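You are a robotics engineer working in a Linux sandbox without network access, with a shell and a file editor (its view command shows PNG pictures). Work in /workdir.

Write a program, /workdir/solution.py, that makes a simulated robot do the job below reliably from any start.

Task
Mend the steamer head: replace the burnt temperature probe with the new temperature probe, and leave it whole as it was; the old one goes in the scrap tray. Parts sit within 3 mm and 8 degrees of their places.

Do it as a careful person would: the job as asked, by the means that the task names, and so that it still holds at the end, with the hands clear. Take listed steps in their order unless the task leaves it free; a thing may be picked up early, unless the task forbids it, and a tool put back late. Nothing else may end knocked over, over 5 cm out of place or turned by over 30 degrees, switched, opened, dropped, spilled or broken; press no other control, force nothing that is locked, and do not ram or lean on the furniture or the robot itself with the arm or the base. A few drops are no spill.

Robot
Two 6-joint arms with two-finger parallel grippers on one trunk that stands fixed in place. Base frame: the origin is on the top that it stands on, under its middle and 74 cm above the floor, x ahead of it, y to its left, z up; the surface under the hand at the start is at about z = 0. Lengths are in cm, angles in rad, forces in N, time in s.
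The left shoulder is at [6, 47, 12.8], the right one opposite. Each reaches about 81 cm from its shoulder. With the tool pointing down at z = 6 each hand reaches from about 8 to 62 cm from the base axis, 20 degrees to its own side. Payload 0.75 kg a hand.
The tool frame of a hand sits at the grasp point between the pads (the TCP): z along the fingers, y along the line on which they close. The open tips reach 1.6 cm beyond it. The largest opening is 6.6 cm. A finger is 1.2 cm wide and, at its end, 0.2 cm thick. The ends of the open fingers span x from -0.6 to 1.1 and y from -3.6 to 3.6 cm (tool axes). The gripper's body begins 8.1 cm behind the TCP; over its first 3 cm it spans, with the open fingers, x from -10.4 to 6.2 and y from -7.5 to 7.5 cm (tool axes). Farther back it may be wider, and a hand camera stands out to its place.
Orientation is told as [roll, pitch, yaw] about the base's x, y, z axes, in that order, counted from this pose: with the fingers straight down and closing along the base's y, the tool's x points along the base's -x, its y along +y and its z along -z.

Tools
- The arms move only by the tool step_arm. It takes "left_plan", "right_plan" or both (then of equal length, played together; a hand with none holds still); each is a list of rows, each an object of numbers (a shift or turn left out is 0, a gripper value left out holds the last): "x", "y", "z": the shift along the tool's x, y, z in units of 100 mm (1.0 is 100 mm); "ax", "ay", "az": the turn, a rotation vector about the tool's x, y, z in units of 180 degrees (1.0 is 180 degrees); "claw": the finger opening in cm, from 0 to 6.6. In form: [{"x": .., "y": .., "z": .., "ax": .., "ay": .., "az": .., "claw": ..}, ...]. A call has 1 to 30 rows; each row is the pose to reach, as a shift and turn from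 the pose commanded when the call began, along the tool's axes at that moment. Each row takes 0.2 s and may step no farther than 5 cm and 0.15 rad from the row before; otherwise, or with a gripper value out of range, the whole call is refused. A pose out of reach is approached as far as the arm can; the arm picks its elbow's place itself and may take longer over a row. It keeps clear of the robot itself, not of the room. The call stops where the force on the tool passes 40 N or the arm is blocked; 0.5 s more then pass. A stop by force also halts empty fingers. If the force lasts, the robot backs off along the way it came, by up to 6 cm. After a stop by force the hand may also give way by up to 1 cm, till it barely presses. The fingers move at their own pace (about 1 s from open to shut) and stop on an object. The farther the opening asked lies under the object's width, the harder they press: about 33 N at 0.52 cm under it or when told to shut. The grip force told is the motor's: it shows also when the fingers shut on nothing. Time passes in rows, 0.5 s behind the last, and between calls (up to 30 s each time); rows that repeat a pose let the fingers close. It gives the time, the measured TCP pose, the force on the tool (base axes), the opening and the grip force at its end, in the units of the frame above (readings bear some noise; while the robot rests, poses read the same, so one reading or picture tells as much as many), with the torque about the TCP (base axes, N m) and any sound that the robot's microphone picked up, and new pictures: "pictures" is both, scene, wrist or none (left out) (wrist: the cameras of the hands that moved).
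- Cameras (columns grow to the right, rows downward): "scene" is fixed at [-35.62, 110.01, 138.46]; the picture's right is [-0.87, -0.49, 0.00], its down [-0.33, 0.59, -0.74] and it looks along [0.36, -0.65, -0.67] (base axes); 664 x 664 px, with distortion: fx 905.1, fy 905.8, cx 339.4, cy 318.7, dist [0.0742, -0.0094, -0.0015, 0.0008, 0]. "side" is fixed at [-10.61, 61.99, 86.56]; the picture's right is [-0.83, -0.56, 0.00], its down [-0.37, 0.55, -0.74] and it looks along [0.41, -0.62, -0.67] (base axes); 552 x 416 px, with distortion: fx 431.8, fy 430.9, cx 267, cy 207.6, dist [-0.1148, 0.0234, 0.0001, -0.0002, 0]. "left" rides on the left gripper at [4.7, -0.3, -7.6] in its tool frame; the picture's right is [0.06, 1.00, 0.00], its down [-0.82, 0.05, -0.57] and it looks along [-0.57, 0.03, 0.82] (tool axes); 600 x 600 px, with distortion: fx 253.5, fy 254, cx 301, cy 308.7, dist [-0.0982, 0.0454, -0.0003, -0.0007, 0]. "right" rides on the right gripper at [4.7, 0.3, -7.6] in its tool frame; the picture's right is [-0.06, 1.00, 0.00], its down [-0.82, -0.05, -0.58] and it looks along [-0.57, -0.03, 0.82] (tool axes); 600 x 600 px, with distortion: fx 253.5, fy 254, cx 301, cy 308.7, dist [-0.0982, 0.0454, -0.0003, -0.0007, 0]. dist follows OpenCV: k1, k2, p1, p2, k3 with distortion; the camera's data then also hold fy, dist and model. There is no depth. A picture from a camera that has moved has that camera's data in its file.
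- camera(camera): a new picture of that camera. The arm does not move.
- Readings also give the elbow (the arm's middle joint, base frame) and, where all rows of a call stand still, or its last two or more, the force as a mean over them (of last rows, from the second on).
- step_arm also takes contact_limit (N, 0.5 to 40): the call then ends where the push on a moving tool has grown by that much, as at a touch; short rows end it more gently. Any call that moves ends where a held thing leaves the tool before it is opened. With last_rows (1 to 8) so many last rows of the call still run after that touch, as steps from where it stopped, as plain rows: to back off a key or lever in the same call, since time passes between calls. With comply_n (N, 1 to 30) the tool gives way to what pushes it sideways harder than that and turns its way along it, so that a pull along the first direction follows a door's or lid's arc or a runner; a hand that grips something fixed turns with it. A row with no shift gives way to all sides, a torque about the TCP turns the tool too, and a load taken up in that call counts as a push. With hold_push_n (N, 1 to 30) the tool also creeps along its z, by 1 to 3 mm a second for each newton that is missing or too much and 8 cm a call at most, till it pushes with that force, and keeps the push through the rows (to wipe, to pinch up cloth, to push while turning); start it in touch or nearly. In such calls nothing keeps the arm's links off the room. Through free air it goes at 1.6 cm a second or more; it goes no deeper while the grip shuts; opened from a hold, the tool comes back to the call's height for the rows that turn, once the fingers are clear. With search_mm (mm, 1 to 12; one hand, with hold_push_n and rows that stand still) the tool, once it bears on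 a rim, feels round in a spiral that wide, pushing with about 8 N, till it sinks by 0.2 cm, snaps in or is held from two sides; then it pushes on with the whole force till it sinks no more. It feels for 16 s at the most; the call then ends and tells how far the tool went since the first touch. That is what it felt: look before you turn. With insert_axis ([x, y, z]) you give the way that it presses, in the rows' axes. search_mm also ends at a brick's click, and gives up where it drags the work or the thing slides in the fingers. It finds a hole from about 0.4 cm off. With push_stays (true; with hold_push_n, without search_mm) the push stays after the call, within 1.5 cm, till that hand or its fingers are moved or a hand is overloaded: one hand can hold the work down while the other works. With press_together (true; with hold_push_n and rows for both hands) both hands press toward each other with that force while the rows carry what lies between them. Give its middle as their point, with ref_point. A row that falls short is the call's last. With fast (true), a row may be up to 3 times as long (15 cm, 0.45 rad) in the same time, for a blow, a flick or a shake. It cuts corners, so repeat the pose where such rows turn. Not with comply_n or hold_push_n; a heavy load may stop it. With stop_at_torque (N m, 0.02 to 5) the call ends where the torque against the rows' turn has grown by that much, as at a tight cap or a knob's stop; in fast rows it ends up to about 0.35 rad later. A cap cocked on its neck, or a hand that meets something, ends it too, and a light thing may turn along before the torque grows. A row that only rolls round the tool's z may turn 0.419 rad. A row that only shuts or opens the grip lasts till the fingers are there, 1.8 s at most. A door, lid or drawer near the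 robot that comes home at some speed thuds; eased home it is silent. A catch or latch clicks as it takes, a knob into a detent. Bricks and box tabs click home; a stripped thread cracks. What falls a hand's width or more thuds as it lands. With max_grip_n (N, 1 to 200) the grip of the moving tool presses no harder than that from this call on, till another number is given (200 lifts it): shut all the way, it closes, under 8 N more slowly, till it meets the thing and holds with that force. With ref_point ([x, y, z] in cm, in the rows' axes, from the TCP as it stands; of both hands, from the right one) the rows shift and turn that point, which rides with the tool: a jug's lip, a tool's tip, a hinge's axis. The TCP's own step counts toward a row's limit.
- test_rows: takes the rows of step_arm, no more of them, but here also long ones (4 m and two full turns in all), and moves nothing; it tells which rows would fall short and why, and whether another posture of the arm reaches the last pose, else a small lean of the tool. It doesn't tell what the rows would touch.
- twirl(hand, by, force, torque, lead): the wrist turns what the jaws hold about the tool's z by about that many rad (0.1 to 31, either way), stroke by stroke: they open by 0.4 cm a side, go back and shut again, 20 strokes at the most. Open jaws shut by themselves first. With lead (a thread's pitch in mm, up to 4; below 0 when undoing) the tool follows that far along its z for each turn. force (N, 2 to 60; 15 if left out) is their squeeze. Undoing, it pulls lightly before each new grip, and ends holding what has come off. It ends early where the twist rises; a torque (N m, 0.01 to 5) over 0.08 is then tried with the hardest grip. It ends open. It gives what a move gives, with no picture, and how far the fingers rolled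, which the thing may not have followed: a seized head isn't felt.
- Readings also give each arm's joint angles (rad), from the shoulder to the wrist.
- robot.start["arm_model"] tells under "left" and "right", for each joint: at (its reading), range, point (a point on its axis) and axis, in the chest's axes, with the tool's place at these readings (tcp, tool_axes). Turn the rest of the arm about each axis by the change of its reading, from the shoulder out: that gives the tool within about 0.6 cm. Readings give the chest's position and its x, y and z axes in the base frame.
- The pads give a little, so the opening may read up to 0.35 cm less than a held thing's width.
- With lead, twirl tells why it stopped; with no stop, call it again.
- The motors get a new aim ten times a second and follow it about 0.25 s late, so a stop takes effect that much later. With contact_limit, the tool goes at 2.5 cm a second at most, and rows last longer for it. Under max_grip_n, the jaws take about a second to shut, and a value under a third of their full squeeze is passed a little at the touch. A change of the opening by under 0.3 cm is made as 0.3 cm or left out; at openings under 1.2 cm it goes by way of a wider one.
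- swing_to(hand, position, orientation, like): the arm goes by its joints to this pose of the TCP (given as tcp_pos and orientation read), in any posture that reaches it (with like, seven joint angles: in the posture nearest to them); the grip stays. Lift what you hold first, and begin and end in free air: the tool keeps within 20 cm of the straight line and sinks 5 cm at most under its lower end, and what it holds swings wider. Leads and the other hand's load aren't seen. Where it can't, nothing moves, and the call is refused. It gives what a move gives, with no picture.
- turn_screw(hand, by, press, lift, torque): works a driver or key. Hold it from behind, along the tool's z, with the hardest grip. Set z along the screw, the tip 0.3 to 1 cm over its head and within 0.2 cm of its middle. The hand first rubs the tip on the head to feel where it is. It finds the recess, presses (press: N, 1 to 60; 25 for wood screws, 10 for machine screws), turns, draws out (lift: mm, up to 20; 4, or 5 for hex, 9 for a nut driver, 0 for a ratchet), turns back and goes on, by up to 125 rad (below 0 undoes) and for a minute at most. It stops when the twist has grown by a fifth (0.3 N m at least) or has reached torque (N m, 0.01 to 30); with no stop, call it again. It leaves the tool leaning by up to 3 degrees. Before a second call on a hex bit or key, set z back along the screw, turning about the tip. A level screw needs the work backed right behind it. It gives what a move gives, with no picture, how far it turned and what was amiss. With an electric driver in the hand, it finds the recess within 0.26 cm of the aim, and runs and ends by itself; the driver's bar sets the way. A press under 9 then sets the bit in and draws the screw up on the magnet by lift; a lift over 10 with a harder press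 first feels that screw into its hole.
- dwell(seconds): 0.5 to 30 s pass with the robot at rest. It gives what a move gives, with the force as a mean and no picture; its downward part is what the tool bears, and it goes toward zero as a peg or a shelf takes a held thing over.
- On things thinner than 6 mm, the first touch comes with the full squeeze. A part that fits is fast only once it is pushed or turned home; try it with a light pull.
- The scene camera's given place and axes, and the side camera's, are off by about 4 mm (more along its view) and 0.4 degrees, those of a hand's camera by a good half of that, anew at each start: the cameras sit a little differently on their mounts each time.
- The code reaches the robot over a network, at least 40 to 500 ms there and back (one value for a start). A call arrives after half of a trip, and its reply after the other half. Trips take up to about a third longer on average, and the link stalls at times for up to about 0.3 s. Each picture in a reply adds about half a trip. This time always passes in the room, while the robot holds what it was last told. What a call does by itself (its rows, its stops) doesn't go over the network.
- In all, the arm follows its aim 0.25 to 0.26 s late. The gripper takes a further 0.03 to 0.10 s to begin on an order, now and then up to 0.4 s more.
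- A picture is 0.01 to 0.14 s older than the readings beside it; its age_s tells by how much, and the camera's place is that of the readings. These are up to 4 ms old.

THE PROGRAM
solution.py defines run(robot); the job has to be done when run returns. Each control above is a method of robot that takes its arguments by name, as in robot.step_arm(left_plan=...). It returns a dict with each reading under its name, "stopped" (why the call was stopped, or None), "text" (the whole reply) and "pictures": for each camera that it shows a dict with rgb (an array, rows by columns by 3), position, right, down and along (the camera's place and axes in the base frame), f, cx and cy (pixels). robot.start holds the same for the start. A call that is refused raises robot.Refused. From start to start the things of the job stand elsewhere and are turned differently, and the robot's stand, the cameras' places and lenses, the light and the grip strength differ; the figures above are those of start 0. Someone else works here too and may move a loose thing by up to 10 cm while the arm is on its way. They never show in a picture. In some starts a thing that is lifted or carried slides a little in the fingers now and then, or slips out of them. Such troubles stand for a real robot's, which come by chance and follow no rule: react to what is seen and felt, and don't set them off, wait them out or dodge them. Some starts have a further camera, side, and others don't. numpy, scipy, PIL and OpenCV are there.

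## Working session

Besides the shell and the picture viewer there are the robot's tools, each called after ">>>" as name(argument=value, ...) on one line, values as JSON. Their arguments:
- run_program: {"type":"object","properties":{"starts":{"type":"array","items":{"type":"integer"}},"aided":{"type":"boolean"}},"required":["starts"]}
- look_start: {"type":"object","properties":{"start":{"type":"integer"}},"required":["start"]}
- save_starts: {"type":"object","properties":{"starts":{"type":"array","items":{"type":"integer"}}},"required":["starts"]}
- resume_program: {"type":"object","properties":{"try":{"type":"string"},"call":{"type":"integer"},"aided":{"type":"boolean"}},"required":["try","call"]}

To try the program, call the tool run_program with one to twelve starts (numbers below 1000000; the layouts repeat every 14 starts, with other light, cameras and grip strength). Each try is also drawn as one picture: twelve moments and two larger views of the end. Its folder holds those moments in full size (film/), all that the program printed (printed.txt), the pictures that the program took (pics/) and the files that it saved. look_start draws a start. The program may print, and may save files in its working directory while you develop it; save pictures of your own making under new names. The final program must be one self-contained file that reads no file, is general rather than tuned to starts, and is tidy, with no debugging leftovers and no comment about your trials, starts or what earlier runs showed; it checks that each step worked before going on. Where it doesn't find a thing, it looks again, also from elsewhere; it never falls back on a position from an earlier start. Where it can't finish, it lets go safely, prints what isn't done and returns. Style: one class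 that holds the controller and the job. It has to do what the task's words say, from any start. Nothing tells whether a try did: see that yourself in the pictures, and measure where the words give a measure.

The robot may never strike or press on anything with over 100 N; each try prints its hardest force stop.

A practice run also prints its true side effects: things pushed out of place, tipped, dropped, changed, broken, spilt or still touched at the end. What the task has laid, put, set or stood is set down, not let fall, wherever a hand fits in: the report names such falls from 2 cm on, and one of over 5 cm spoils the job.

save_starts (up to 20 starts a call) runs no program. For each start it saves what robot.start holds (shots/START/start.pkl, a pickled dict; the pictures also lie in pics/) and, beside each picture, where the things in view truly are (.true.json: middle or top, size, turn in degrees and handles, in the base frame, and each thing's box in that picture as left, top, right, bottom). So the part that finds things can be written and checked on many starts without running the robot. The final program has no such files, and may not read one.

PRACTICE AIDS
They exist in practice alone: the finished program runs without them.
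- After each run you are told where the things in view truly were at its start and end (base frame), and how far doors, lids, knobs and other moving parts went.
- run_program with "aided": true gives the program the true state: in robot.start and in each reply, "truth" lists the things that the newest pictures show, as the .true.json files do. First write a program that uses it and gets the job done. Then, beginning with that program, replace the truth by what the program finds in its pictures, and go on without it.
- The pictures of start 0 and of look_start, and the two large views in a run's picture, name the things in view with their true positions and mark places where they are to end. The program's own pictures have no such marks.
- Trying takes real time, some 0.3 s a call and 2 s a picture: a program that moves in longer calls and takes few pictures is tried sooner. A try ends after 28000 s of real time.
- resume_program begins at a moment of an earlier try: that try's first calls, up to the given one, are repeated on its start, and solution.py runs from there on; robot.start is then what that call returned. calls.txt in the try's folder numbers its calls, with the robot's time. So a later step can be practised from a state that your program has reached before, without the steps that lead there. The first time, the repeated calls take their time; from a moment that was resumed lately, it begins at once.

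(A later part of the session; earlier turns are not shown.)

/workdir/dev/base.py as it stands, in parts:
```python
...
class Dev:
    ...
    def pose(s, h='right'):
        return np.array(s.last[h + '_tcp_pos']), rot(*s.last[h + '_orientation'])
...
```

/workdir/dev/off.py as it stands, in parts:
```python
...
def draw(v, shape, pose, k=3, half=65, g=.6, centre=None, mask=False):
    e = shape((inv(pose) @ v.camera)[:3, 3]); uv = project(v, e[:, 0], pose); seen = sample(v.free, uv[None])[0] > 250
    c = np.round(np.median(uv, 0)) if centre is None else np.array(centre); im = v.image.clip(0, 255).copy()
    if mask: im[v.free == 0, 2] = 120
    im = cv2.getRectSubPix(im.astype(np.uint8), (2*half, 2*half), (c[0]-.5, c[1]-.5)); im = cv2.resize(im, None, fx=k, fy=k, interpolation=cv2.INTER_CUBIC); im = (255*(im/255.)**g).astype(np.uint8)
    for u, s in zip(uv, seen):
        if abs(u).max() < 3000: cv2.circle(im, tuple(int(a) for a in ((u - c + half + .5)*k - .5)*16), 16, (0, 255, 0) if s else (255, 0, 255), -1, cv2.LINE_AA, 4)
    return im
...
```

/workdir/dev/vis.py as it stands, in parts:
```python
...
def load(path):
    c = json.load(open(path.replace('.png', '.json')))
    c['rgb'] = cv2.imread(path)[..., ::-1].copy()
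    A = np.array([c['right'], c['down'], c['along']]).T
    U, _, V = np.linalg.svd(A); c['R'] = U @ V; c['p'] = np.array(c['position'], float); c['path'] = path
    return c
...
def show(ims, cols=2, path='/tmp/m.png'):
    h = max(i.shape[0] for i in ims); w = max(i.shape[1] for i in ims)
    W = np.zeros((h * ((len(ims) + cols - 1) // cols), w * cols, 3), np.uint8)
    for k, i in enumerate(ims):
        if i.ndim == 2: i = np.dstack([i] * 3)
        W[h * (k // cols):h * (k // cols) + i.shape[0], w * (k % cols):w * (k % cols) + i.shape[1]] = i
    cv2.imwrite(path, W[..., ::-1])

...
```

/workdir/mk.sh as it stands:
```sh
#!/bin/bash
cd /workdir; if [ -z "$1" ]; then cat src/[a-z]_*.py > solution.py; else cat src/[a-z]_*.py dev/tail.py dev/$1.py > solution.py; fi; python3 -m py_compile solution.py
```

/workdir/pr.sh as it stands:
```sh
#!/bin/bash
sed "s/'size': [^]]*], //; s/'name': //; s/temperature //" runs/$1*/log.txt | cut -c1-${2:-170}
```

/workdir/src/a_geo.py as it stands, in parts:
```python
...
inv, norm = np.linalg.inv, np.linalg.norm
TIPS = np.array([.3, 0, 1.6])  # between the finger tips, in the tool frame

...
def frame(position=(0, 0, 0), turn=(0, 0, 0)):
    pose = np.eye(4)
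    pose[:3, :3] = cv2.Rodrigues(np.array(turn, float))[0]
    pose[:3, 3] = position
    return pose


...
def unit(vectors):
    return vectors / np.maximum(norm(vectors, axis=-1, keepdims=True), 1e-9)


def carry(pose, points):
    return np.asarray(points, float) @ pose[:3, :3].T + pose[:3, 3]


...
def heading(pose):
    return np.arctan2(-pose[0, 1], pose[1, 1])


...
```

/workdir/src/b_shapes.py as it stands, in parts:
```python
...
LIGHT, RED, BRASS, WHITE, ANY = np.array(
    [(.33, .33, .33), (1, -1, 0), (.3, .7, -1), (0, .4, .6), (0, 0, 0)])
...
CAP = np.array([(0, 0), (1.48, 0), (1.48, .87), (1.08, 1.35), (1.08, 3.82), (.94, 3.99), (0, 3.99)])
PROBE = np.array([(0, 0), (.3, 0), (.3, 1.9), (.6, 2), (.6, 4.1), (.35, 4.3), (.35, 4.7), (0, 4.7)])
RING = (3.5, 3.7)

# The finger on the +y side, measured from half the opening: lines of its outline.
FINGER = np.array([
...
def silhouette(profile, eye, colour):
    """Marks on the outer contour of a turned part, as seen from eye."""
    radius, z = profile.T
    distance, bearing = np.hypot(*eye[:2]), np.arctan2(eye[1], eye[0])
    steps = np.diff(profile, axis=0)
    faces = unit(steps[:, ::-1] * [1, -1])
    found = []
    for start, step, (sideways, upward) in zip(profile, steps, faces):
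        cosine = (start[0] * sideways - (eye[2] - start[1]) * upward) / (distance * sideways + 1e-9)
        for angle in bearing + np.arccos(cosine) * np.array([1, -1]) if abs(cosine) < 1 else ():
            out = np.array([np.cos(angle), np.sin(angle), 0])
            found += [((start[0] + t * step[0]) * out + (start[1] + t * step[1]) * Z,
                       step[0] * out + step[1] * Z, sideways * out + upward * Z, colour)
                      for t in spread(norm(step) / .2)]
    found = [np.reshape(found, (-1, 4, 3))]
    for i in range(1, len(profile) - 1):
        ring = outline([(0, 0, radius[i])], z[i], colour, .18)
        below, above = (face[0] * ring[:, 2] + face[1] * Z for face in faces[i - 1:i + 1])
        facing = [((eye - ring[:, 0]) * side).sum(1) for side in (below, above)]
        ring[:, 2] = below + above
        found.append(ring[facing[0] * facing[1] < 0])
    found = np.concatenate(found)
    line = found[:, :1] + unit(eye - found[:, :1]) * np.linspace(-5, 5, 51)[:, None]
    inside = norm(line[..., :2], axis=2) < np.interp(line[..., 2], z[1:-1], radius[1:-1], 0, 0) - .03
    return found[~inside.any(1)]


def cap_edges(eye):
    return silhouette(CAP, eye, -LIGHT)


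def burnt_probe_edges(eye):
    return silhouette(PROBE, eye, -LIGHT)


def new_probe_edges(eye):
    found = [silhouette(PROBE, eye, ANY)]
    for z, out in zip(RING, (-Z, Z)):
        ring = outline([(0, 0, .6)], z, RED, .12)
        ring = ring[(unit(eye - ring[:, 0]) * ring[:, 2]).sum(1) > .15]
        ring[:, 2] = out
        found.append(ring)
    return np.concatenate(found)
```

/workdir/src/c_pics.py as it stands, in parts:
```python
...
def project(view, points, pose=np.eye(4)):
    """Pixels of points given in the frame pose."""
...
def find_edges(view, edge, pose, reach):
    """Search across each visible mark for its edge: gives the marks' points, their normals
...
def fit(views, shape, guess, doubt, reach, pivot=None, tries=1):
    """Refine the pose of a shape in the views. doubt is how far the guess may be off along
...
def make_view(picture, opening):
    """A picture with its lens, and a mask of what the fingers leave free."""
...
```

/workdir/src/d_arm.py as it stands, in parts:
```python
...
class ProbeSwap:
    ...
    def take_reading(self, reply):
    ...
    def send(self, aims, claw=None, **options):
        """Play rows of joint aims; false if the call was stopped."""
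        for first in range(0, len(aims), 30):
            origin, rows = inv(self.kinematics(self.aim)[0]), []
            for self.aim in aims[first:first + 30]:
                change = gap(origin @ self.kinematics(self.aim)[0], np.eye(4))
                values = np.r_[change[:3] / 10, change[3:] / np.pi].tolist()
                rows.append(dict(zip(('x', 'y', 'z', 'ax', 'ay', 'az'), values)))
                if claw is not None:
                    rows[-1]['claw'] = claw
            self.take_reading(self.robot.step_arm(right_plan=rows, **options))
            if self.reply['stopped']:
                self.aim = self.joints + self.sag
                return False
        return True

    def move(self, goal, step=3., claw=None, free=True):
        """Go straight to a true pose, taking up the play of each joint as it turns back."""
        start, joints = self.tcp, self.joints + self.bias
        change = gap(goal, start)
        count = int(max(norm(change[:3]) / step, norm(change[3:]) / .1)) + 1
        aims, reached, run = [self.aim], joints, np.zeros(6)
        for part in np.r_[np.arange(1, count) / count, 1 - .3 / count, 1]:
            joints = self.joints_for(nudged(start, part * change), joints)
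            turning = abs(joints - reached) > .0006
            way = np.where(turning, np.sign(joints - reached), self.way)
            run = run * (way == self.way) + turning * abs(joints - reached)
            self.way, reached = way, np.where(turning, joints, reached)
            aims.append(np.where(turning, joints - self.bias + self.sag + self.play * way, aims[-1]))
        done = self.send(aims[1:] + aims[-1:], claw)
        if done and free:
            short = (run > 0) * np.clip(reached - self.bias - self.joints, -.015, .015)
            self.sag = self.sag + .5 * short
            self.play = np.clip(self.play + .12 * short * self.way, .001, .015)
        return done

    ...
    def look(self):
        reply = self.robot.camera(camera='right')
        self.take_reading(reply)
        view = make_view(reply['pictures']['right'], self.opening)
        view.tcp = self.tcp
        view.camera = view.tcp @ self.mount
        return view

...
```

>>> run_program(starts=[2], aided=true)

```text
start 2: the program crashed; ended at 4 s after 3 calls; force stops 0; side effects: none; picture: runs/008_start2/film.png
truly, at the start (base frame, cm): new temperature probe middle [21.2, -1.0, 2.4], turned -82.0 degrees; head cover middle [31.6, -20.7, 6.7], turned -90.0 degrees; head scrap top [24.7, -41.6, 0.4], turned -83.0 degrees; machine base middle [35.1, 45.0, 2.3], turned -90.0 degrees; wiring chart middle [63.5, 45.0, 13.3], turned -90.0 degrees; red lead middle [36.9, 24.6, 0.3]; red plug middle [28.0, 26.6, 0.7], turned 90.0 degrees; scrap tray middle [24.7, -41.6, 1.1], turned -83.0 degrees; red plug middle [28.0, 22.4, 0.7], turned 90.0 degrees; steamer head leaflet middle [54.1, -29.1, 13.3], turned -102.0 degrees; green plug middle [28.0, 18.1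, 0.7], turned 90.0 degrees; green lead middle [36.9, 16.0, 0.3]; green plug middle [28.0, 13.9, 0.7], turned 90.0 degrees
truly, at the end (base frame, cm): new temperature probe middle [21.2, -1.0, 2.4], turned -82.0 degrees; head cover middle [31.6, -20.7, 6.7], turned -90.0 degrees; head scrap top [24.7, -41.6, 0.4], turned -83.0 degrees; machine base middle [35.1, 45.0, 2.3], turned -90.0 degrees; wiring chart middle [63.5, 45.0, 13.3], turned -90.0 degrees; steamer head leaflet middle [54.1, -29.1, 13.3], turned -102.0 degrees; red lead middle [36.9, 24.6, 0.3]; red plug middle [28.0, 26.6, 0.7], turned 90.0 degrees; scrap tray middle [24.7, -41.6, 1.1], turned -83.0 degrees; probe holder middle [38.2, 2.8, 1.2], turned -55.0 degrees; red plug middle [28.0, 22.4, 0.7], turned 90.0 degrees; green plug middle [28.0, 18.1, 0.7], turned 90.0 degrees; green lead middle [36.9, 16.0, 0.3]; green plug middle [28.0, 13.9, 0.7], turned 90.0 degrees
Traceback (most recent call last):
  File "solution.py", line 526, in run
    r = s.calibrate_camera(); plog('cal', r.share, gap(s.mount, m))
  File "solution.py", line 472, in calibrate_camera
    view = self.look()
  File "solution.py", line 510, in look
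    v = super().look(); v.n = Dev.ncall - 1; v.truth = s.reply.get('truth'); s.views.append(v); return v
  File "solution.py", line 461, in look
    self.take_reading(reply)
    ~~~~~~~~~~~~~~~~~^^^^^^^
  File "solution.py", line 500, in take_reading
    super().take_reading(reply); Dev.ncall += 1
    ~~~~~~~~~~~~~~~~~~~~^^^^^^^
  File "solution.py", line 400, in take_reading
    roll, pitch, yaw = reply['right_orientation']
                       ~~~~~^^^^^^^^^^^^^^^^^^^^^
KeyError: 'right_orientation'
```

```bash
cd /workdir && python3 - <<'E'
s=open('src/d_arm.py').read()
s=s.replace('''        reply = self.robot.camera(camera='right')
        self.take_reading(reply)
        view = make_view(reply['pictures']['right'], self.opening)
''','''        self.send([self.aim], pictures='wrist')
        view = make_view(self.reply['pictures']['right'], self.opening)
''')
open('src/d_arm.py','w').write(s)
E
./mk.sh y1
```

```text
(no output)
```

>>> run_program(starts=[2], aided=true)

```text
start 2: the program ran to its end; ended at 104 s after 80 calls; force stops 2, the hardest at 46 N; side effects: none; picture: runs/009_start2/film.png
truly, at the start (base frame, cm): new temperature probe middle [21.2, -1.0, 2.4], turned -82.0 degrees; head cover middle [31.6, -20.7, 6.7], turned -90.0 degrees; head scrap top [24.7, -41.6, 0.4], turned -83.0 degrees; machine base middle [35.1, 45.0, 2.3], turned -90.0 degrees; wiring chart middle [63.5, 45.0, 13.3], turned -90.0 degrees; red lead middle [36.9, 24.6, 0.3]; red plug middle [28.0, 26.6, 0.7], turned 90.0 degrees; scrap tray middle [24.7, -41.6, 1.1], turned -83.0 degrees; red plug middle [28.0, 22.4, 0.7], turned 90.0 degrees; steamer head leaflet middle [54.1, -29.1, 13.3], turned -102.0 degrees; green plug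 middle [28.0, 18.1, 0.7], turned 90.0 degrees; green lead middle [36.9, 16.0, 0.3]; green plug middle [28.0, 13.9, 0.7], turned 90.0 degrees
truly, at the end (base frame, cm): new temperature probe middle [21.2, -1.0, 2.4], turned -82.0 degrees; head cover middle [31.6, -20.7, 6.7], turned -90.0 degrees; head scrap top [24.7, -41.6, 0.4], turned -83.0 degrees; green plug middle [28.0, 13.9, 0.7], turned 90.0 degrees; probe holder middle [38.2, 2.8, 1.2], turned -55.0 degrees; machine base middle [35.1, 45.0, 2.3], turned -90.0 degrees; green plug middle [28.0, 18.1, 0.7], turned 90.0 degrees; green lead middle [36.9, 16.0, 0.3]; red plug middle [28.0, 22.4, 0.7], turned 90.0 degrees; wiring chart middle [63.5, 45.0, 13.3], turned -90.0 degrees; red plug middle [28.0, 26.6, 0.7], turned 90.0 degrees; red lead middle [36.9, 24.6, 0.3]; scrap tray middle [24.7, -41.6, 1.1], turned -83.0 degrees; steamer head leaflet middle [54.1, -29.1, 13.3], turned -102.0 degrees
```

```bash
cd /workdir && ./pr.sh 009; ls runs/009*/pics | grep right.png | tr '\n' ' '; head -5 runs/009*/calls.txt | cut -c1-200
```

```text
  1 mv [ 31.6 -20.7  20. ] err [-0.06  0.04  0.  ] [0.3 0.  0.1] F [-4.3, -4.9, -2.3] op 6.6
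cal 0.9760330214240346 [ 0.03 -0.01 -0.11  0.    0.   -0.  ]
  8 fix share 0.87 hits 336 jump [-0.26  0.61 -0.23] [2.8 0.6 0.6] bias [-0.5 -0.6  1.3  2.5 -2.2 -1.2]
  9 fix share 0.87 hits 336 jump [0. 0. 0.] [ 0. -0. -0.] bias [-0.5 -0.6  1.3  2.5 -2.2 -1.2]
 10 mv [ 31.6 -20.7  16. ] err [ 0.13 -0.02 -0.06] [-0.2 -0.3 -0.1] F [0.8, 0.8, 1.8] op 6.6
 11 fix share 0.94 hits 303 jump [-0.1   0.19  0.06] [-0.   0.1  0.1] bias [-0.2 -0.4  0.9  2.5 -2.  -1. ]
 12 mv [ 31.6 -20.7  12. ] err [-0.02  0.05  0.07] [ 0.  -0.2 -0. ] F [1.9, 1.0, 3.8] op 6.6
 13 mv [ 31.6 -20.7  12. ] err [-0.1  -0.22 -0.16] [-0.5  0.4  0.2] F [-0.4, -0.5, 0.4] op 6.6
 14 mv [ 31.6 -20.7  12. ] err [ 0.01  0.1  -0.01] [ 0.2  0.2 -0.2] F [-0.4, -0.5, -2.9] op 6.6
 15 mv [ 31.6 -20.7  12. ] err [ 0.03  0.06 -0.06] [0.2 0.1 0.2] F [5.3, 6.1, 0.8] op 6.6
 16 mv [ 31.6 -20.7  12. ] err [ 0.   -0.08 -0.04] [-0.2  0.1  0.1] F [4.5, 5.2, -0.1] op 6.6
 17 mv [ 31.6 -20.7  12. ] err [-0.03 -0.02 -0.05] [-0.1  0.1 -0.1] F [4.8, 4.6, 0.5] op 6.6
 18 fix share 0.93 hits 277 jump [ 0.02 -0.01  0.02] [ 0.2 -0.1  0. ] bias [-0.3 -0.6  1.1  2.6 -2.2 -1.2]
-- (0.3, 0, 0)
 19 mv [ 31.9 -20.7  12. ] err [ 0.04 -0.1   0.  ] [ 0.1 -0.3  0. ] F [-4.9, -4.2, -1.9] op 6.6
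 20 mv [ 31.9 -20.7  12. ] err [ 0.03 -0.05  0.03] [-0. -0.  0.] F [-4.8, -4.4, -3.2] op 6.6
 21 mv [ 31.9 -20.7  12. ] err [0.14 0.1  0.07] [-0.1 -0.1  0. ] F [-4.7, -5.0, -1.4] op 6.6
 22 mv [ 31.9 -20.7  12. ] err [0.16 0.13 0.06] [ 0.3 -0.2  0.1] F [5.5, 6.0, 1.2] op 6.6
 23 mv [ 31.9 -20.7  12. ] err [-0.   -0.01  0.06] [ 0.1 -0.   0.1] F [5.8, 4.3, -0.4] op 6.6
 24 mv [ 31.9 -20.7  12. ] err [-0.01  0.06  0.12] [-0.1  0.1  0. ] F [-4.4, -4.6, -2.0] op 6.6
-- (0, 0.3, 0)
 25 mv [ 31.6 -20.4  12. ] err [-0.01  0.01 -0.08] [ 0.1 -0.2 -0.3] F [4.8, 5.1, 1.3] op 6.6
 26 mv [ 31.6 -20.4  12. ] err [-0.03  0.03  0.06] [-0.2  0.1 -0.2] F [-4.7, -3.8, -2.4] op 6.6
 27 mv [ 31.6 -20.4  12. ] err [ 0.02  0.05 -0.04] [ 0.1  0.1 -0.1] F [5.3, 5.4, 0.9] op 6.6
 28 mv [ 31.6 -20.4  12. ] err [-0.06 -0.06 -0.04] [0.  0.2 0.2] F [5.2, 6.2, 0.5] op 6.6
 29 mv [ 31.6 -20.4  12. ] err [-0.05 -0.07 -0.02] [-0.2 -0.1  0.1] F [-2.7, -2.9, -2.4] op 6.6
 30 mv [ 31.6 -20.4  12. ] err [-0.03 -0.05 -0.01] [-0.2 -0.1 -0.2] F [-2.6, -4.1, -1.0] op 6.6
-- (-0.2, -0.2, 0)
 31 mv [ 31.4 -20.9  12. ] err [0.01 0.09 0.05] [ 0.2  0.  -0. ] F [5.9, 5.8, 0.5] op 6.6
 32 mv [ 31.4 -20.9  12. ] err [ 0.02 -0.07  0.04] [ 0.1  0.1 -0.1] F [3.0, 2.1, 0.4] op 6.6
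 33 mv [ 31.4 -20.9  12. ] err [ 0.11 -0.09 -0.01] [ 0.  -0.  -0.2] F [0.3, -0.1, 2.3] op 6.6
 34 mv [ 31.4 -20.9  12. ] err [ 0.07 -0.08 -0.03] [ 0.  -0.  -0.2] F [1.1, 0.2, 1.8] op 6.6
 35 mv [ 31.4 -20.9  12. ] err [-0.    0.   -0.07] [-0.   0.1 -0. ] F [-3.1, -3.1, -0.9] op 6.6
 36 mv [ 31.4 -20.9  12. ] err [-0.04  0.07 -0.07] [-0.2 -0.1 -0.1] F [0.09, -0.5, -3.92] op 6.6
-- (0, 0, -0.5)
 37 mv [ 31.6 -20.7  11.5] err [-0.02  0.07  0.1 ] [ 0.2 -0.   0.1] F [-4.0, -3.1, -0.5] op 6.6
 38 mv [ 31.6 -20.7  11.5] err [ 0.1  -0.01  0.06] [ 0.  -0.2 -0.5] F [-3.7, -3.9, -1.0] op 6.6
 39 mv [ 31.6 -20.7  11.5] err [-0.01 -0.    0.01] [0.  0.1 0.1] F [-1.7, -0.5, 0.6] op 6.6
-- (0, 0, -1)
 40 mv [ 31.6 -20.7  11. ] err [-0.12  0.05  0.07] [-0.2  0.3  0.2] F [1.4, 0.3, 3.8] op 6.6
 41 mv [ 31.6 -20.7  11. ] err [-0.1   0.03 -0.14] [-0.2  0.   0.3] F [3.0, 3.4, 0.1] op 6.6
 42 mv [ 31.6 -20.7  11. ] err [0.13 0.06 0.14] [ 0.1 -0.2 -0.1] F [0.2, 0.1, -4.2] op 6.6
 43 mv [ 31.6 -20.7  11. ] err [0.01 0.01 0.01] [ 0.2 -0.  -0.1] F [3.1, 2.7, 0.1] op 6.6
-- (0, 0, -1.5)
 44 mv [ 31.6 -20.7  10.5] err [-0.09  0.04 -0.06] [ 0.  -0.1  0.2] F [-0.3, 0.0, 0.9] op 6.6
 45 mv [ 31.6 -20.7  10.5] err [ 0.02 -0.1  -0.08] [ 0.1  0.1 -0. ] F [-3.2, -3.2, -1.6] op 6.6
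 46 mv [ 31.6 -20.7  10.5] err [ 0.   -0.   -0.06] [ 0.1 -0.1 -0. ] F [-3.5, -4.5, -1.8] op 6.6
-- (0, 0, -1)
 47 mv [ 31.6 -20.7  11. ] err [0.   0.05 0.03] [-0.2  0.3 -0.1] F [0.7, 0.3, -4.1] op 6.6
 49 mv [ 31.6 -17.    8. ] err [ 0.1  -0.83  0.65] [-0.2 -0.  -0.6] F [-11.7, -16.4, 15.7] op 0.0
 50 mv [ 31.6 -17.    8. ] err [ 0.33 -0.21  0.32] [ 0.  -0.4 -0.6] F [-2.2, -4.6, -0.3] op 0.0
 51 mv [ 31.6 -17.    8. ] err [-0.18  0.48 -0.44] [ 0.1 -0.   0.9] F [1.6, 0.6, 2.4] op 0.0
 52 mv [ 31.6 -17.    8. ] err [-0.06  0.21 -0.16] [ 0.1 -0.1  0.2] F [4.7, 6.5, -0.8] op 0.0
 53 mv [ 31.6 -17.    8. ] err [0.04 0.02 0.01] [-0.2  0.1  0.3] F [-0.6, 0.2, -4.0] op 0.0
 54 mv [ 31.6 -17.    7.7] err [0.01 0.01 0.14] [ 0.3 -0.1 -0.1] F [2.9, 3.6, -1.2] op 0.0
       aim-read [-0.13 -0.98  0.23  0.66 -0.24 -0.11] T [-0.11, -0.03, 0.02]
 55 mv [ 31.6 -17.    7.4] err [-0.14  0.14 -0.11] [0.  0.1 0.2] F [0.5, 0.5, 2.9] op 0.0
       aim-read [ 0.14  0.15  0.28  0.51 -0.2  -0.16] T [-0.14, 0.18, -0.02]
 56 mv [ 31.6 -17.    7.1] err [ 0.02  0.08 -0.01] [ 0.2 -0.  -0. ] F [1.0, 1.0, 7.5] op 0.0
       aim-read [-0.18  0.24  0.33  0.5  -0.16 -0.11] T [-0.26, 0.07, 0.02]
 57 mv [ 31.6 -17.    6.8] err [0.02 0.07 0.29] [ 0.2 -0.  -0. ] F [-1.2, -0.8, 14.5] op 0.0
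       aim-read [-0.17  0.51  0.6   0.51 -0.68 -0.1 ] T [-0.35, 0.15, 0.02]
 58 mv [ 31.6 -17.    6.5] err [0.02 0.07 0.59] [ 0.4 -0.2 -0.1] F [-2.1, -2.5, 18.8] op 0.0
       aim-read [-0.16  0.91  0.65  0.5  -0.85 -0.15] T [-0.38, 0.22, -0.01]
 59 mv [ 31.6 -17.    6.2] err [0.03 0.07 0.89] [ 0.5 -0.3 -0.1] F [-3.5, -3.4, 23.8] op 0.0
       aim-read [-0.16  1.26  0.77  0.48 -1.16 -0.16] T [-0.32, 0.22, -0.07]
 60 mv [ 31.6 -17.    5.9] err [0.03 0.07 1.19] [ 0.7 -0.4 -0.2] F [-5.4, -7.3, 29.3] op 0.0
       aim-read [-0.14  1.63  0.88  0.49 -1.43 -0.28] T [-0.38, 0.3, -0.07]
 61 mv [ 31.6 -17.    5.6] err [0.04 0.07 1.49] [ 0.8 -0.6 -0.2] F [-7.5, -6.9, 34.9] op 0.0
       aim-read [-0.15  1.97  1.01  0.48 -1.75 -0.3 ] T [-0.48, 0.33, -0.06]
   !! call 62 heard None stopped stopped in row 3 (right hand): the force on the tool passed its limit at 45 N (the readings are from after the stop); the commanded pose 
 62 mv [ 31.6 -17.    5.3] err [0.24 0.04 1.79] [ 1.1 -0.9 -0.3] F [-0.1, -1.0, -0.7] op 0.0
       aim-read [ 0.1  -0.43 -0.04  0.66 -0.22 -0.09] T [0.08, -0.09, 0.05]
   !! call 63 heard None stopped stopped in row 3 (right hand): the force on the tool passed its limit at 46 N (the readings are from after the stop); the commanded pose 
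 63 mv [ 31.6 -17.    5. ] err [0.21 0.05 2.07] [ 1.1 -1.1 -0.3] F [-0.5, 0.6, 3.5] op 0.0
       aim-read [ 0.1  -0.43 -0.04  0.66 -0.22 -0.09] T [-0.05, -0.01, 0.02]
 64 mv [ 31.6 -17.    6. ] err [0.21 0.04 1.07] [ 0.9 -0.8 -0.4] F [-8.5, -10.3, 21.0] op 0.0
       aim-read [ 0.54  1.64  0.22  0.81 -0.74 -0.4 ] T [-0.11, -0.13, -0.07]
 65 mv [ 31.6 -17.    7. ] err [0.21 0.05 0.07] [ 0.3 -0.3 -0.3] F [-2.4, -5.0, 2.2] op 0.0
       aim-read [ 0.53  0.32 -0.29  0.78  0.2  -0.33] T [0.12, -0.13, 0.03]
 66 mv [ 31.6 -17.    8. ] err [-0.08  0.03 -0.22] [-0.4  0.3 -0. ] F [-0.3, -0.5, -5.0] op 0.0
       aim-read [ 0.25 -1.57 -0.25  0.74 -0.28 -0.29] T [0.15, -0.19, 0.05]
[[-29.79  -2.1  -19.98 -14.62 -12.53   0.01]
 [ 25.91  -2.52 -24.    11.75 -15.55  -0.01]
 [  0.   -39.47 -27.06  -0.8    0.76   0.  ]
 [  0.    -0.77  -0.77   0.59  -0.78   0.01]
 [  0.     0.64   0.64   0.71   0.63  -0.06]
 [  1.     0.    -0.    -0.38  -0.04  -1.  ]]
sag [ 0.1  -0.43 -0.04  0.66 -0.22 -0.09] play [0.27 0.72 0.35 0.08 0.12 0.06]
 67 mv [ 31.6 -17.   14. ] err [ 0.04  0.02 -0.2 ] [-0.4  0.3 -0.2] F [0.4, 0.2, -4.5] op 6.58
 69 mv [21.2 -1.  10. ] err [-0.14 -0.11 -0.56] [-0.7  0.2  0.4] F [-2.0, -5.7, -0.9] op 6.58
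 71 mv [21.2 -1.   6. ] err [ 0.27 -0.1  -0.06] [-0.3  0.1 -0.2] F [0.3, 1.8, 3.4] op 6.58
 73 mv [21.2  1.   6. ] err [ 0.09 -0.19 -0.08] [-0.  -0.3 -0.2] F [2.8, 8.3, -1.3] op 6.58
 75 mv [23.2 -1.   6. ] err [-0.27  0.03 -0.21] [-0.1  0.4  0.1] F [-0.2, -7.8, -0.6] op 6.58
 77 mv [25.2 -1.   6. ] err [-0.06  0.02 -0.14] [ 0.2  0.5 -0.1] F [0.6, 1.3, 2.6] op 6.58
 79 mv [21.2 -1.   6. ] err [ 0.11 -0.13  0.01] [ 0.1 -0.2  0. ] F [-2.8, -9.9, -1.4] op 6.58
000_right.png 003_right.png 006_right.png 008_right.png 009_right.png 011_right.png 014_right.png 022_right.png 082_right.png 085_right.png 087_right.png 090_right.png 092_right.png 095_right.png 098_right.png 1 2.6 s step_arm
2 4.4 s step_arm
3 5.1 s step_arm
4 6.7 s step_arm
5 7.5 s step_arm
```

```bash
cd /workdir && grep '!! call 62' runs/009*/log.txt; cat >> dev/off.py <<'E'
def new(run):
    d = glob.glob(f'/workdir/runs/{run}*')[0]; D = pickle.load(open(d + '/views.pkl', 'rb')); fs = sorted(glob.glob(d + '/pics/*right.png'))[-len(D['views']):]; out = []
    for f, x in zip(fs, D['views']):
        c = json.load(open(f.replace('.png', '.json'))); c['rgb'] = cv2.imread(f)[..., ::-1]; v = make_view(c, x['opening']); vars(v).update(x); v.path = f; out.append(v)
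    return out
E
cd dev; cat > t3.py <<'E'
from off import *
V=new('009')[-6:]; T=frame((21.2,-1,0))
show([draw(v,new_probe_edges,T,4,55,1) for v in V],3)
E
python3 t3.py
```

```text
   !! call 62 heard None stopped stopped in row 3 (right hand): the force on the tool passed its limit at 45 N (the readings are from after the stop); the commanded pose is now the measured one
```

View /tmp/m.png

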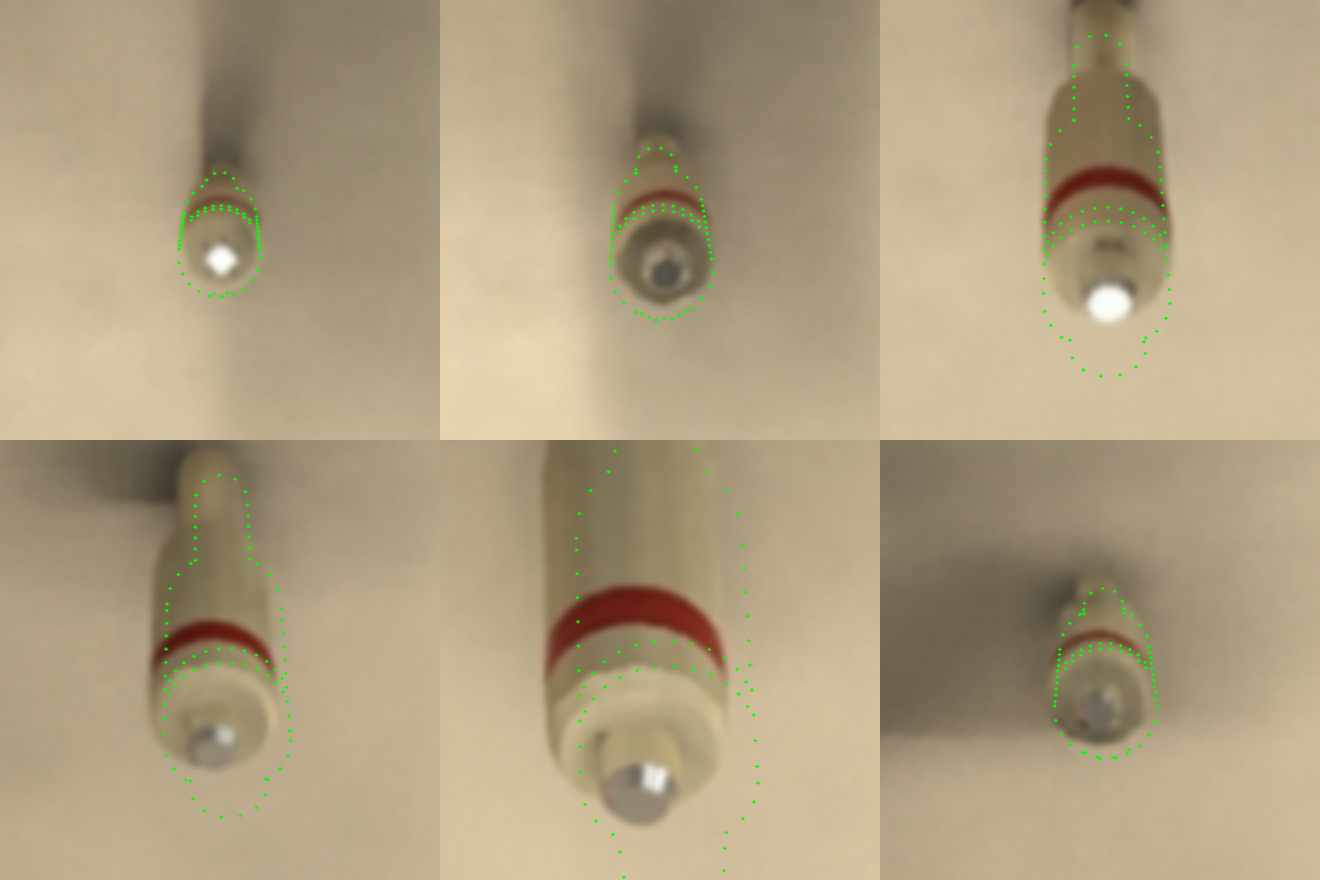

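```bash
cd /workdir && sed -i 's/self.aim = self.joints + self.sag$/self.aim = self.joints/; s/-.015, .015)$/-.008, .008)/' src/d_arm.py && sed -i 's/TIPS = np.array(\[.3, 0, 1.6\])/TIPS = np.array([.3, 0, 1.4])/' src/a_geo.py && cd dev && cat > t3.py <<'E'
import off
from off import *
V=new('009')[-6:]; T0=frame((21.1,-1.2,0))
def setp(p):
    off.PROBE=np.array([(0,0),(p[0],0),(p[0],p[1]),(p[2],p[1]+.01),(.6,p[3]),(.6,p[4]),(p[5],p[6]),(p[7],p[6]+.01),(p[7],p[8]),(p[9],4.7),(0,4.7)]); off.RING=(p[10],p[11])
p=np.array([.33,1.6,.5,1.75,3.95,.5,4.1,.25,4.6,.18,3.3,3.55]); setp(p)
r=fit(V,new_probe_edges,T0,(.2,.2,.2,.002,.002,.001),10,tries=20); print(r.pose[:3,3],r.share)
Ts=[r.pose]*6; T0=r.pose
def cost(p):
    setp(p); c=0;n=0
    if not np.all(np.diff(off.PROBE[1:-1,1])>0): return 0
    for v,T in zip(V,Ts):
        P,N,U,ok=find_edges(v,new_probe_edges((inv(T)@v.camera)[:3,3]),T,4); m=((project(v,P,T)-U)*N).sum(1); c+=np.sum(ok*np.exp(-m**2/2)); n+=len(m)
    return -c/n
for it in range(6):
    setp(p); Ts=[fit([v],new_probe_edges,T0,(.1,.1,.1,.003,.003,.001),6,tries=6).pose for v in V]
    for step in (.15,.05,.015):
        for e in list(np.eye(len(p)))+[np.isin(np.arange(12),k)*1. for k in ((1,3),(4,6),(10,11))]:
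            best=cost(p)
            for s in (1,-1):
                while True:
                    q=p+s*step*e; c=cost(q)
                    if c<best-1e-3: p,best=q,c
                    else: break
    print(p,cost(p))
print(np.array([T[:3,3] for T in Ts]))
show([draw(v,new_probe_edges,T,3,73,1) for v,T in zip(V,Ts)],3)
E
python3 t3.py
```

```text
[21.17 -1.15 -0.17] 0.48208030667576157Traceback (most recent call last):
  File "/workdir/dev/t3.py", line 22, in <module>
    q=p+s*step*e; c=cost(q)
                    ~~~~^^^
  File "/workdir/dev/t3.py", line 13, in cost
    P,N,U,ok=find_edges(v,new_probe_edges((inv(T)@v.camera)[:3,3]),T,4); m=((project(v,P,T)-U)*N).sum(1); c+=np.sum(ok*np.exp(-m**2/2)); n+=len(m)
                          ~~~~~~~~~~~~~~~^^^^^^^^^^^^^^^^^^^^^^^^^
  File "<string>", line 236, in new_probe_edges
  File "<string>", line 216, in silhouette
  File "<string>", line 98, in outline
ValueError: not enough values to unpack (expected 4, got 0)
```

View /tmp/m.png

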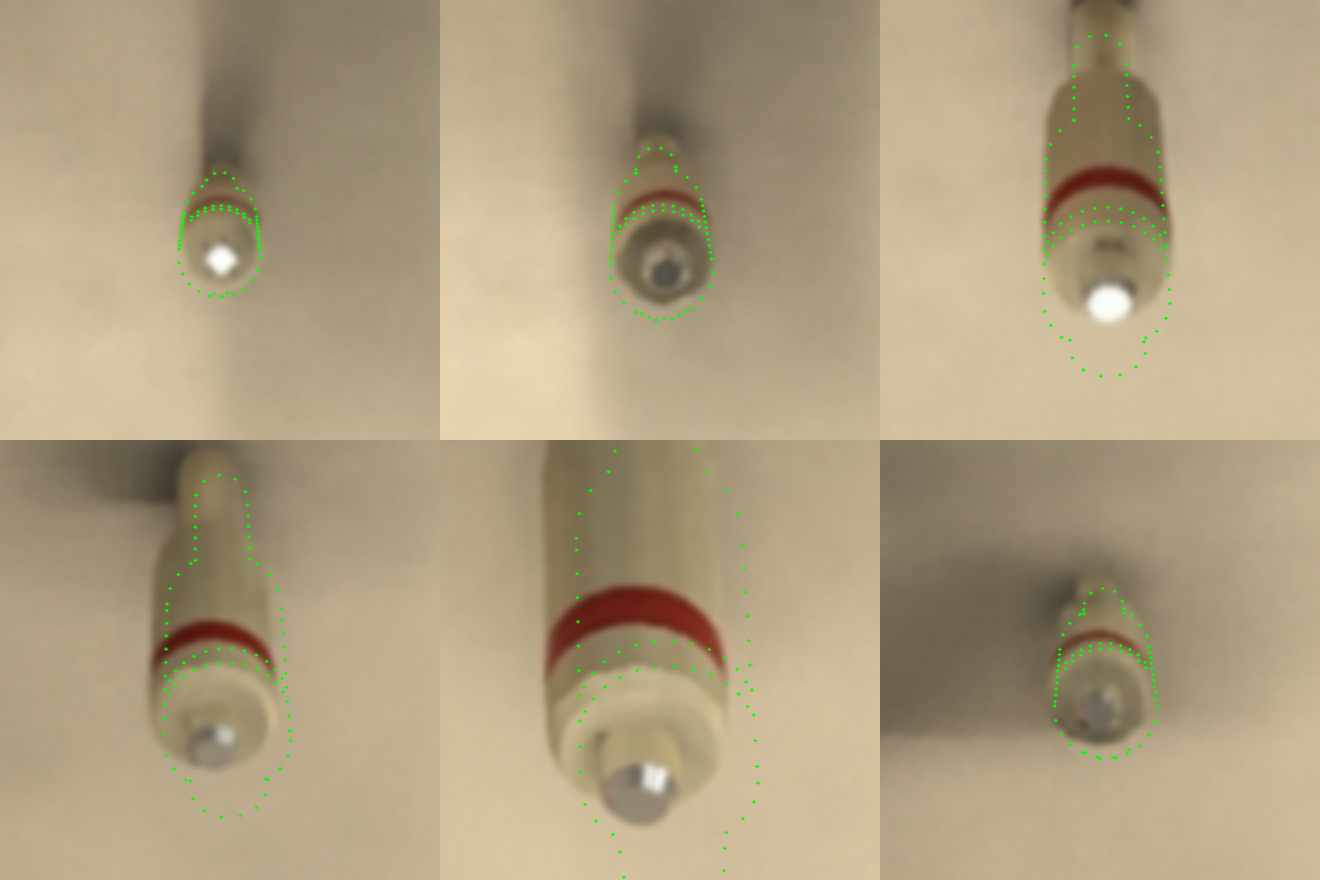

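```bash
cd /workdir/dev && rm /tmp/m.png; sed -i 's/if not np.all(np.diff(off.PROBE\[1:-1,1\])>0): return 0/if not np.all(np.diff(off.PROBE[1:-1,1])>0) or p.min()<.12: return 0/' t3.py && python3 t3.py && python3 -c "
import cv2; i=cv2.imread('/tmp/m.png'); cv2.imwrite('/tmp/m.png',cv2.resize(i,None,fx=.8,fy=.8))"
```

```text
[21.17 -1.15 -0.17] 0.48208030667576157
[0.38 1.32 0.5  1.61 3.94 0.5  4.05 0.15 4.3  0.13 3.28 3.6 ] -0.7371618790460406
[0.38 1.32 0.5  1.61 3.94 0.5  4.05 0.15 4.3  0.13 3.28 3.6 ] -0.7469460234975994
[0.38 1.32 0.5  1.61 3.94 0.5  4.05 0.15 4.3  0.13 3.28 3.6 ] -0.7469460234975994
[0.38 1.32 0.5  1.61 3.94 0.5  4.05 0.15 4.3  0.13 3.28 3.6 ] -0.7469460234975994
[0.38 1.32 0.5  1.61 3.94 0.5  4.05 0.15 4.3  0.13 3.28 3.6 ] -0.7469460234975994
[0.38 1.32 0.5  1.61 3.94 0.5  4.05 0.15 4.3  0.13 3.28 3.6 ] -0.7469460234975994
[[21.17 -1.09 -0.17]
 [21.15 -1.06 -0.17]
 [21.18 -1.18 -0.14]
 [21.16 -1.14 -0.15]
 [21.15 -1.21 -0.18]
 [21.19 -1.09 -0.18]]
```

View /tmp/m.png

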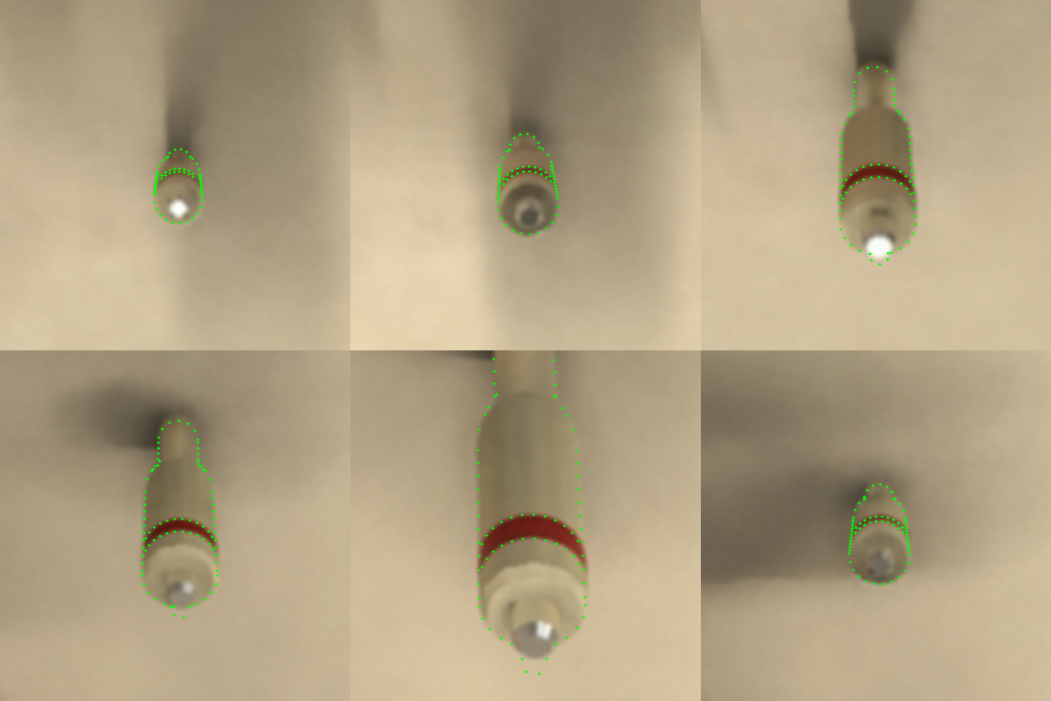

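```bash
cd /workdir && python3 - <<'E'
s=open('src/b_shapes.py').read()
a=s.index('PROBE = np'); b=s.index('# The finger on')
s=s[:a]+'''STUB = np.array([(0, 0), (.26, 0), (.26, 1.75), (.16, 2), (0, 2)])
STUBS = [frame((x, 0, 3), -np.pi / 2 * X) for x in (-.36, .36)]
PROBE = np.array([(0, 0), (.37, 0), (.37, 1.35), (.5, 1.4), (.59, 1.62), (.59, 3.94), (.5, 4.05),
                  (.24, 4.06), (.24, 4.48), (.15, 4.55), (0, 4.55)])
RING = (3.28, 3.6)

'''+s[b:]
a=s.index('    found = np.concatenate(found)\n    line'); b=s.index('def burnt_probe_edges')
s=s[:a]+'''    found = np.concatenate(found)
    return found[clear_of(profile, found[:, 0], eye)]


def clear_of(profile, points, eye):
    """Which lines of sight through the points miss the turned part."""
    line = points[:, None] + unit(eye - points)[:, None] * np.linspace(-5, 5, 51)[:, None]
    radius = np.interp(line[..., 2], profile[1:-1, 1], profile[1:-1, 0], 0, 0)
    return (norm(line[..., :2], axis=2) > radius - .03).all(1)


def cap_edges(eye):
    pieces = [(CAP, np.eye(4))] + [(STUB, pose) for pose in STUBS]
    found = []
    for profile, pose in pieces:
        found.append(silhouette(profile, carry(inv(pose), eye), -LIGHT))
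        found[-1][:, :3] = found[-1][:, :3] @ pose[:3, :3].T
        found[-1][:, 0] += pose[:3, 3]
    found = np.concatenate(found)
    for profile, pose in pieces:
        found = found[clear_of(profile, carry(inv(pose), found[:, 0]), carry(inv(pose), eye))]
    return found


'''+s[b:]
open('src/b_shapes.py','w').write(s)
E
cd dev && cat > t4.py <<'E'
import off
from off import *
groups=pickle.load(open('/tmp/capgroups.pkl','rb'))
def setp(p):
    off.STUB=np.array([(0,0),(p[0],0),(p[0],p[1]),(p[2],p[3]),(0,p[3])]); off.STUBS=[frame((x,0,p[5]),-np.pi/2*X) for x in (-p[4],p[4])]
def cost(p):
    setp(p); c=0;n=0
    if p[3]<=p[1] or p.min()<.08: return 0
    for views,T in groups[:4]+groups[4:5]+groups[6:7]+groups[8:]:
        for v in views:
            e=cap_edges((inv(T)@v.camera)[:3,3]); e=e[(e[:,0,1]>1.1)&(e[:,0,2]>2.2)]
            if len(e): P,N,U,ok=find_edges(v,e,T,4); m=((project(v,P,T)-U)*N).sum(1); c+=np.sum(ok*np.exp(-m**2)); n+=len(m)
    return -c/(n+20)
p=np.array([.26,1.75,.16,2,.36,3.])
for it in range(3):
    setp(p); groups=groups[:4]+[(v,fit(v,cap_edges,T,(.03,.03,.03,.01,.01,.3),5,tries=8).pose) for v,T in groups[4:]]
    for step in (.1,.03,.01):
        for e in list(np.eye(6))+[np.array([0,1,0,1,0,0])]:
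            best=cost(p)
            for s in (1,-1):
                while True:
                    q=p+s*step*e; c=cost(q)
                    if c<best-1e-3: p,best=q,c
                    else: break
    print(p,cost(p))
for v,T in groups[4:]: print(np.degrees(heading(T)),[x['yaw'] for x in v[0].truth if 'cap' in x['name']])
show([draw(v,cap_edges,groups[k][1],2.4) for k,i in ((0,0),(0,2),(4,1),(7,0)) for v in groups[k][0][i:i+1]],4)
E
python3 t4.py
```

```text
[0.26 1.72 0.1  1.88 0.39 2.99] -0.7351355752279845
[0.25 1.72 0.13 1.88 0.39 2.99] -0.7757806313027723
[0.25 1.72 0.13 1.88 0.39 2.99] -0.7774307905597869
-1.67190368478434 [-90.0]
17.402059744737468 [-110.0]
-3.1854866190121602 [-91.0]
48.50050670044815 [-150.0]
-2.7039853999656756 [-91.0]
```

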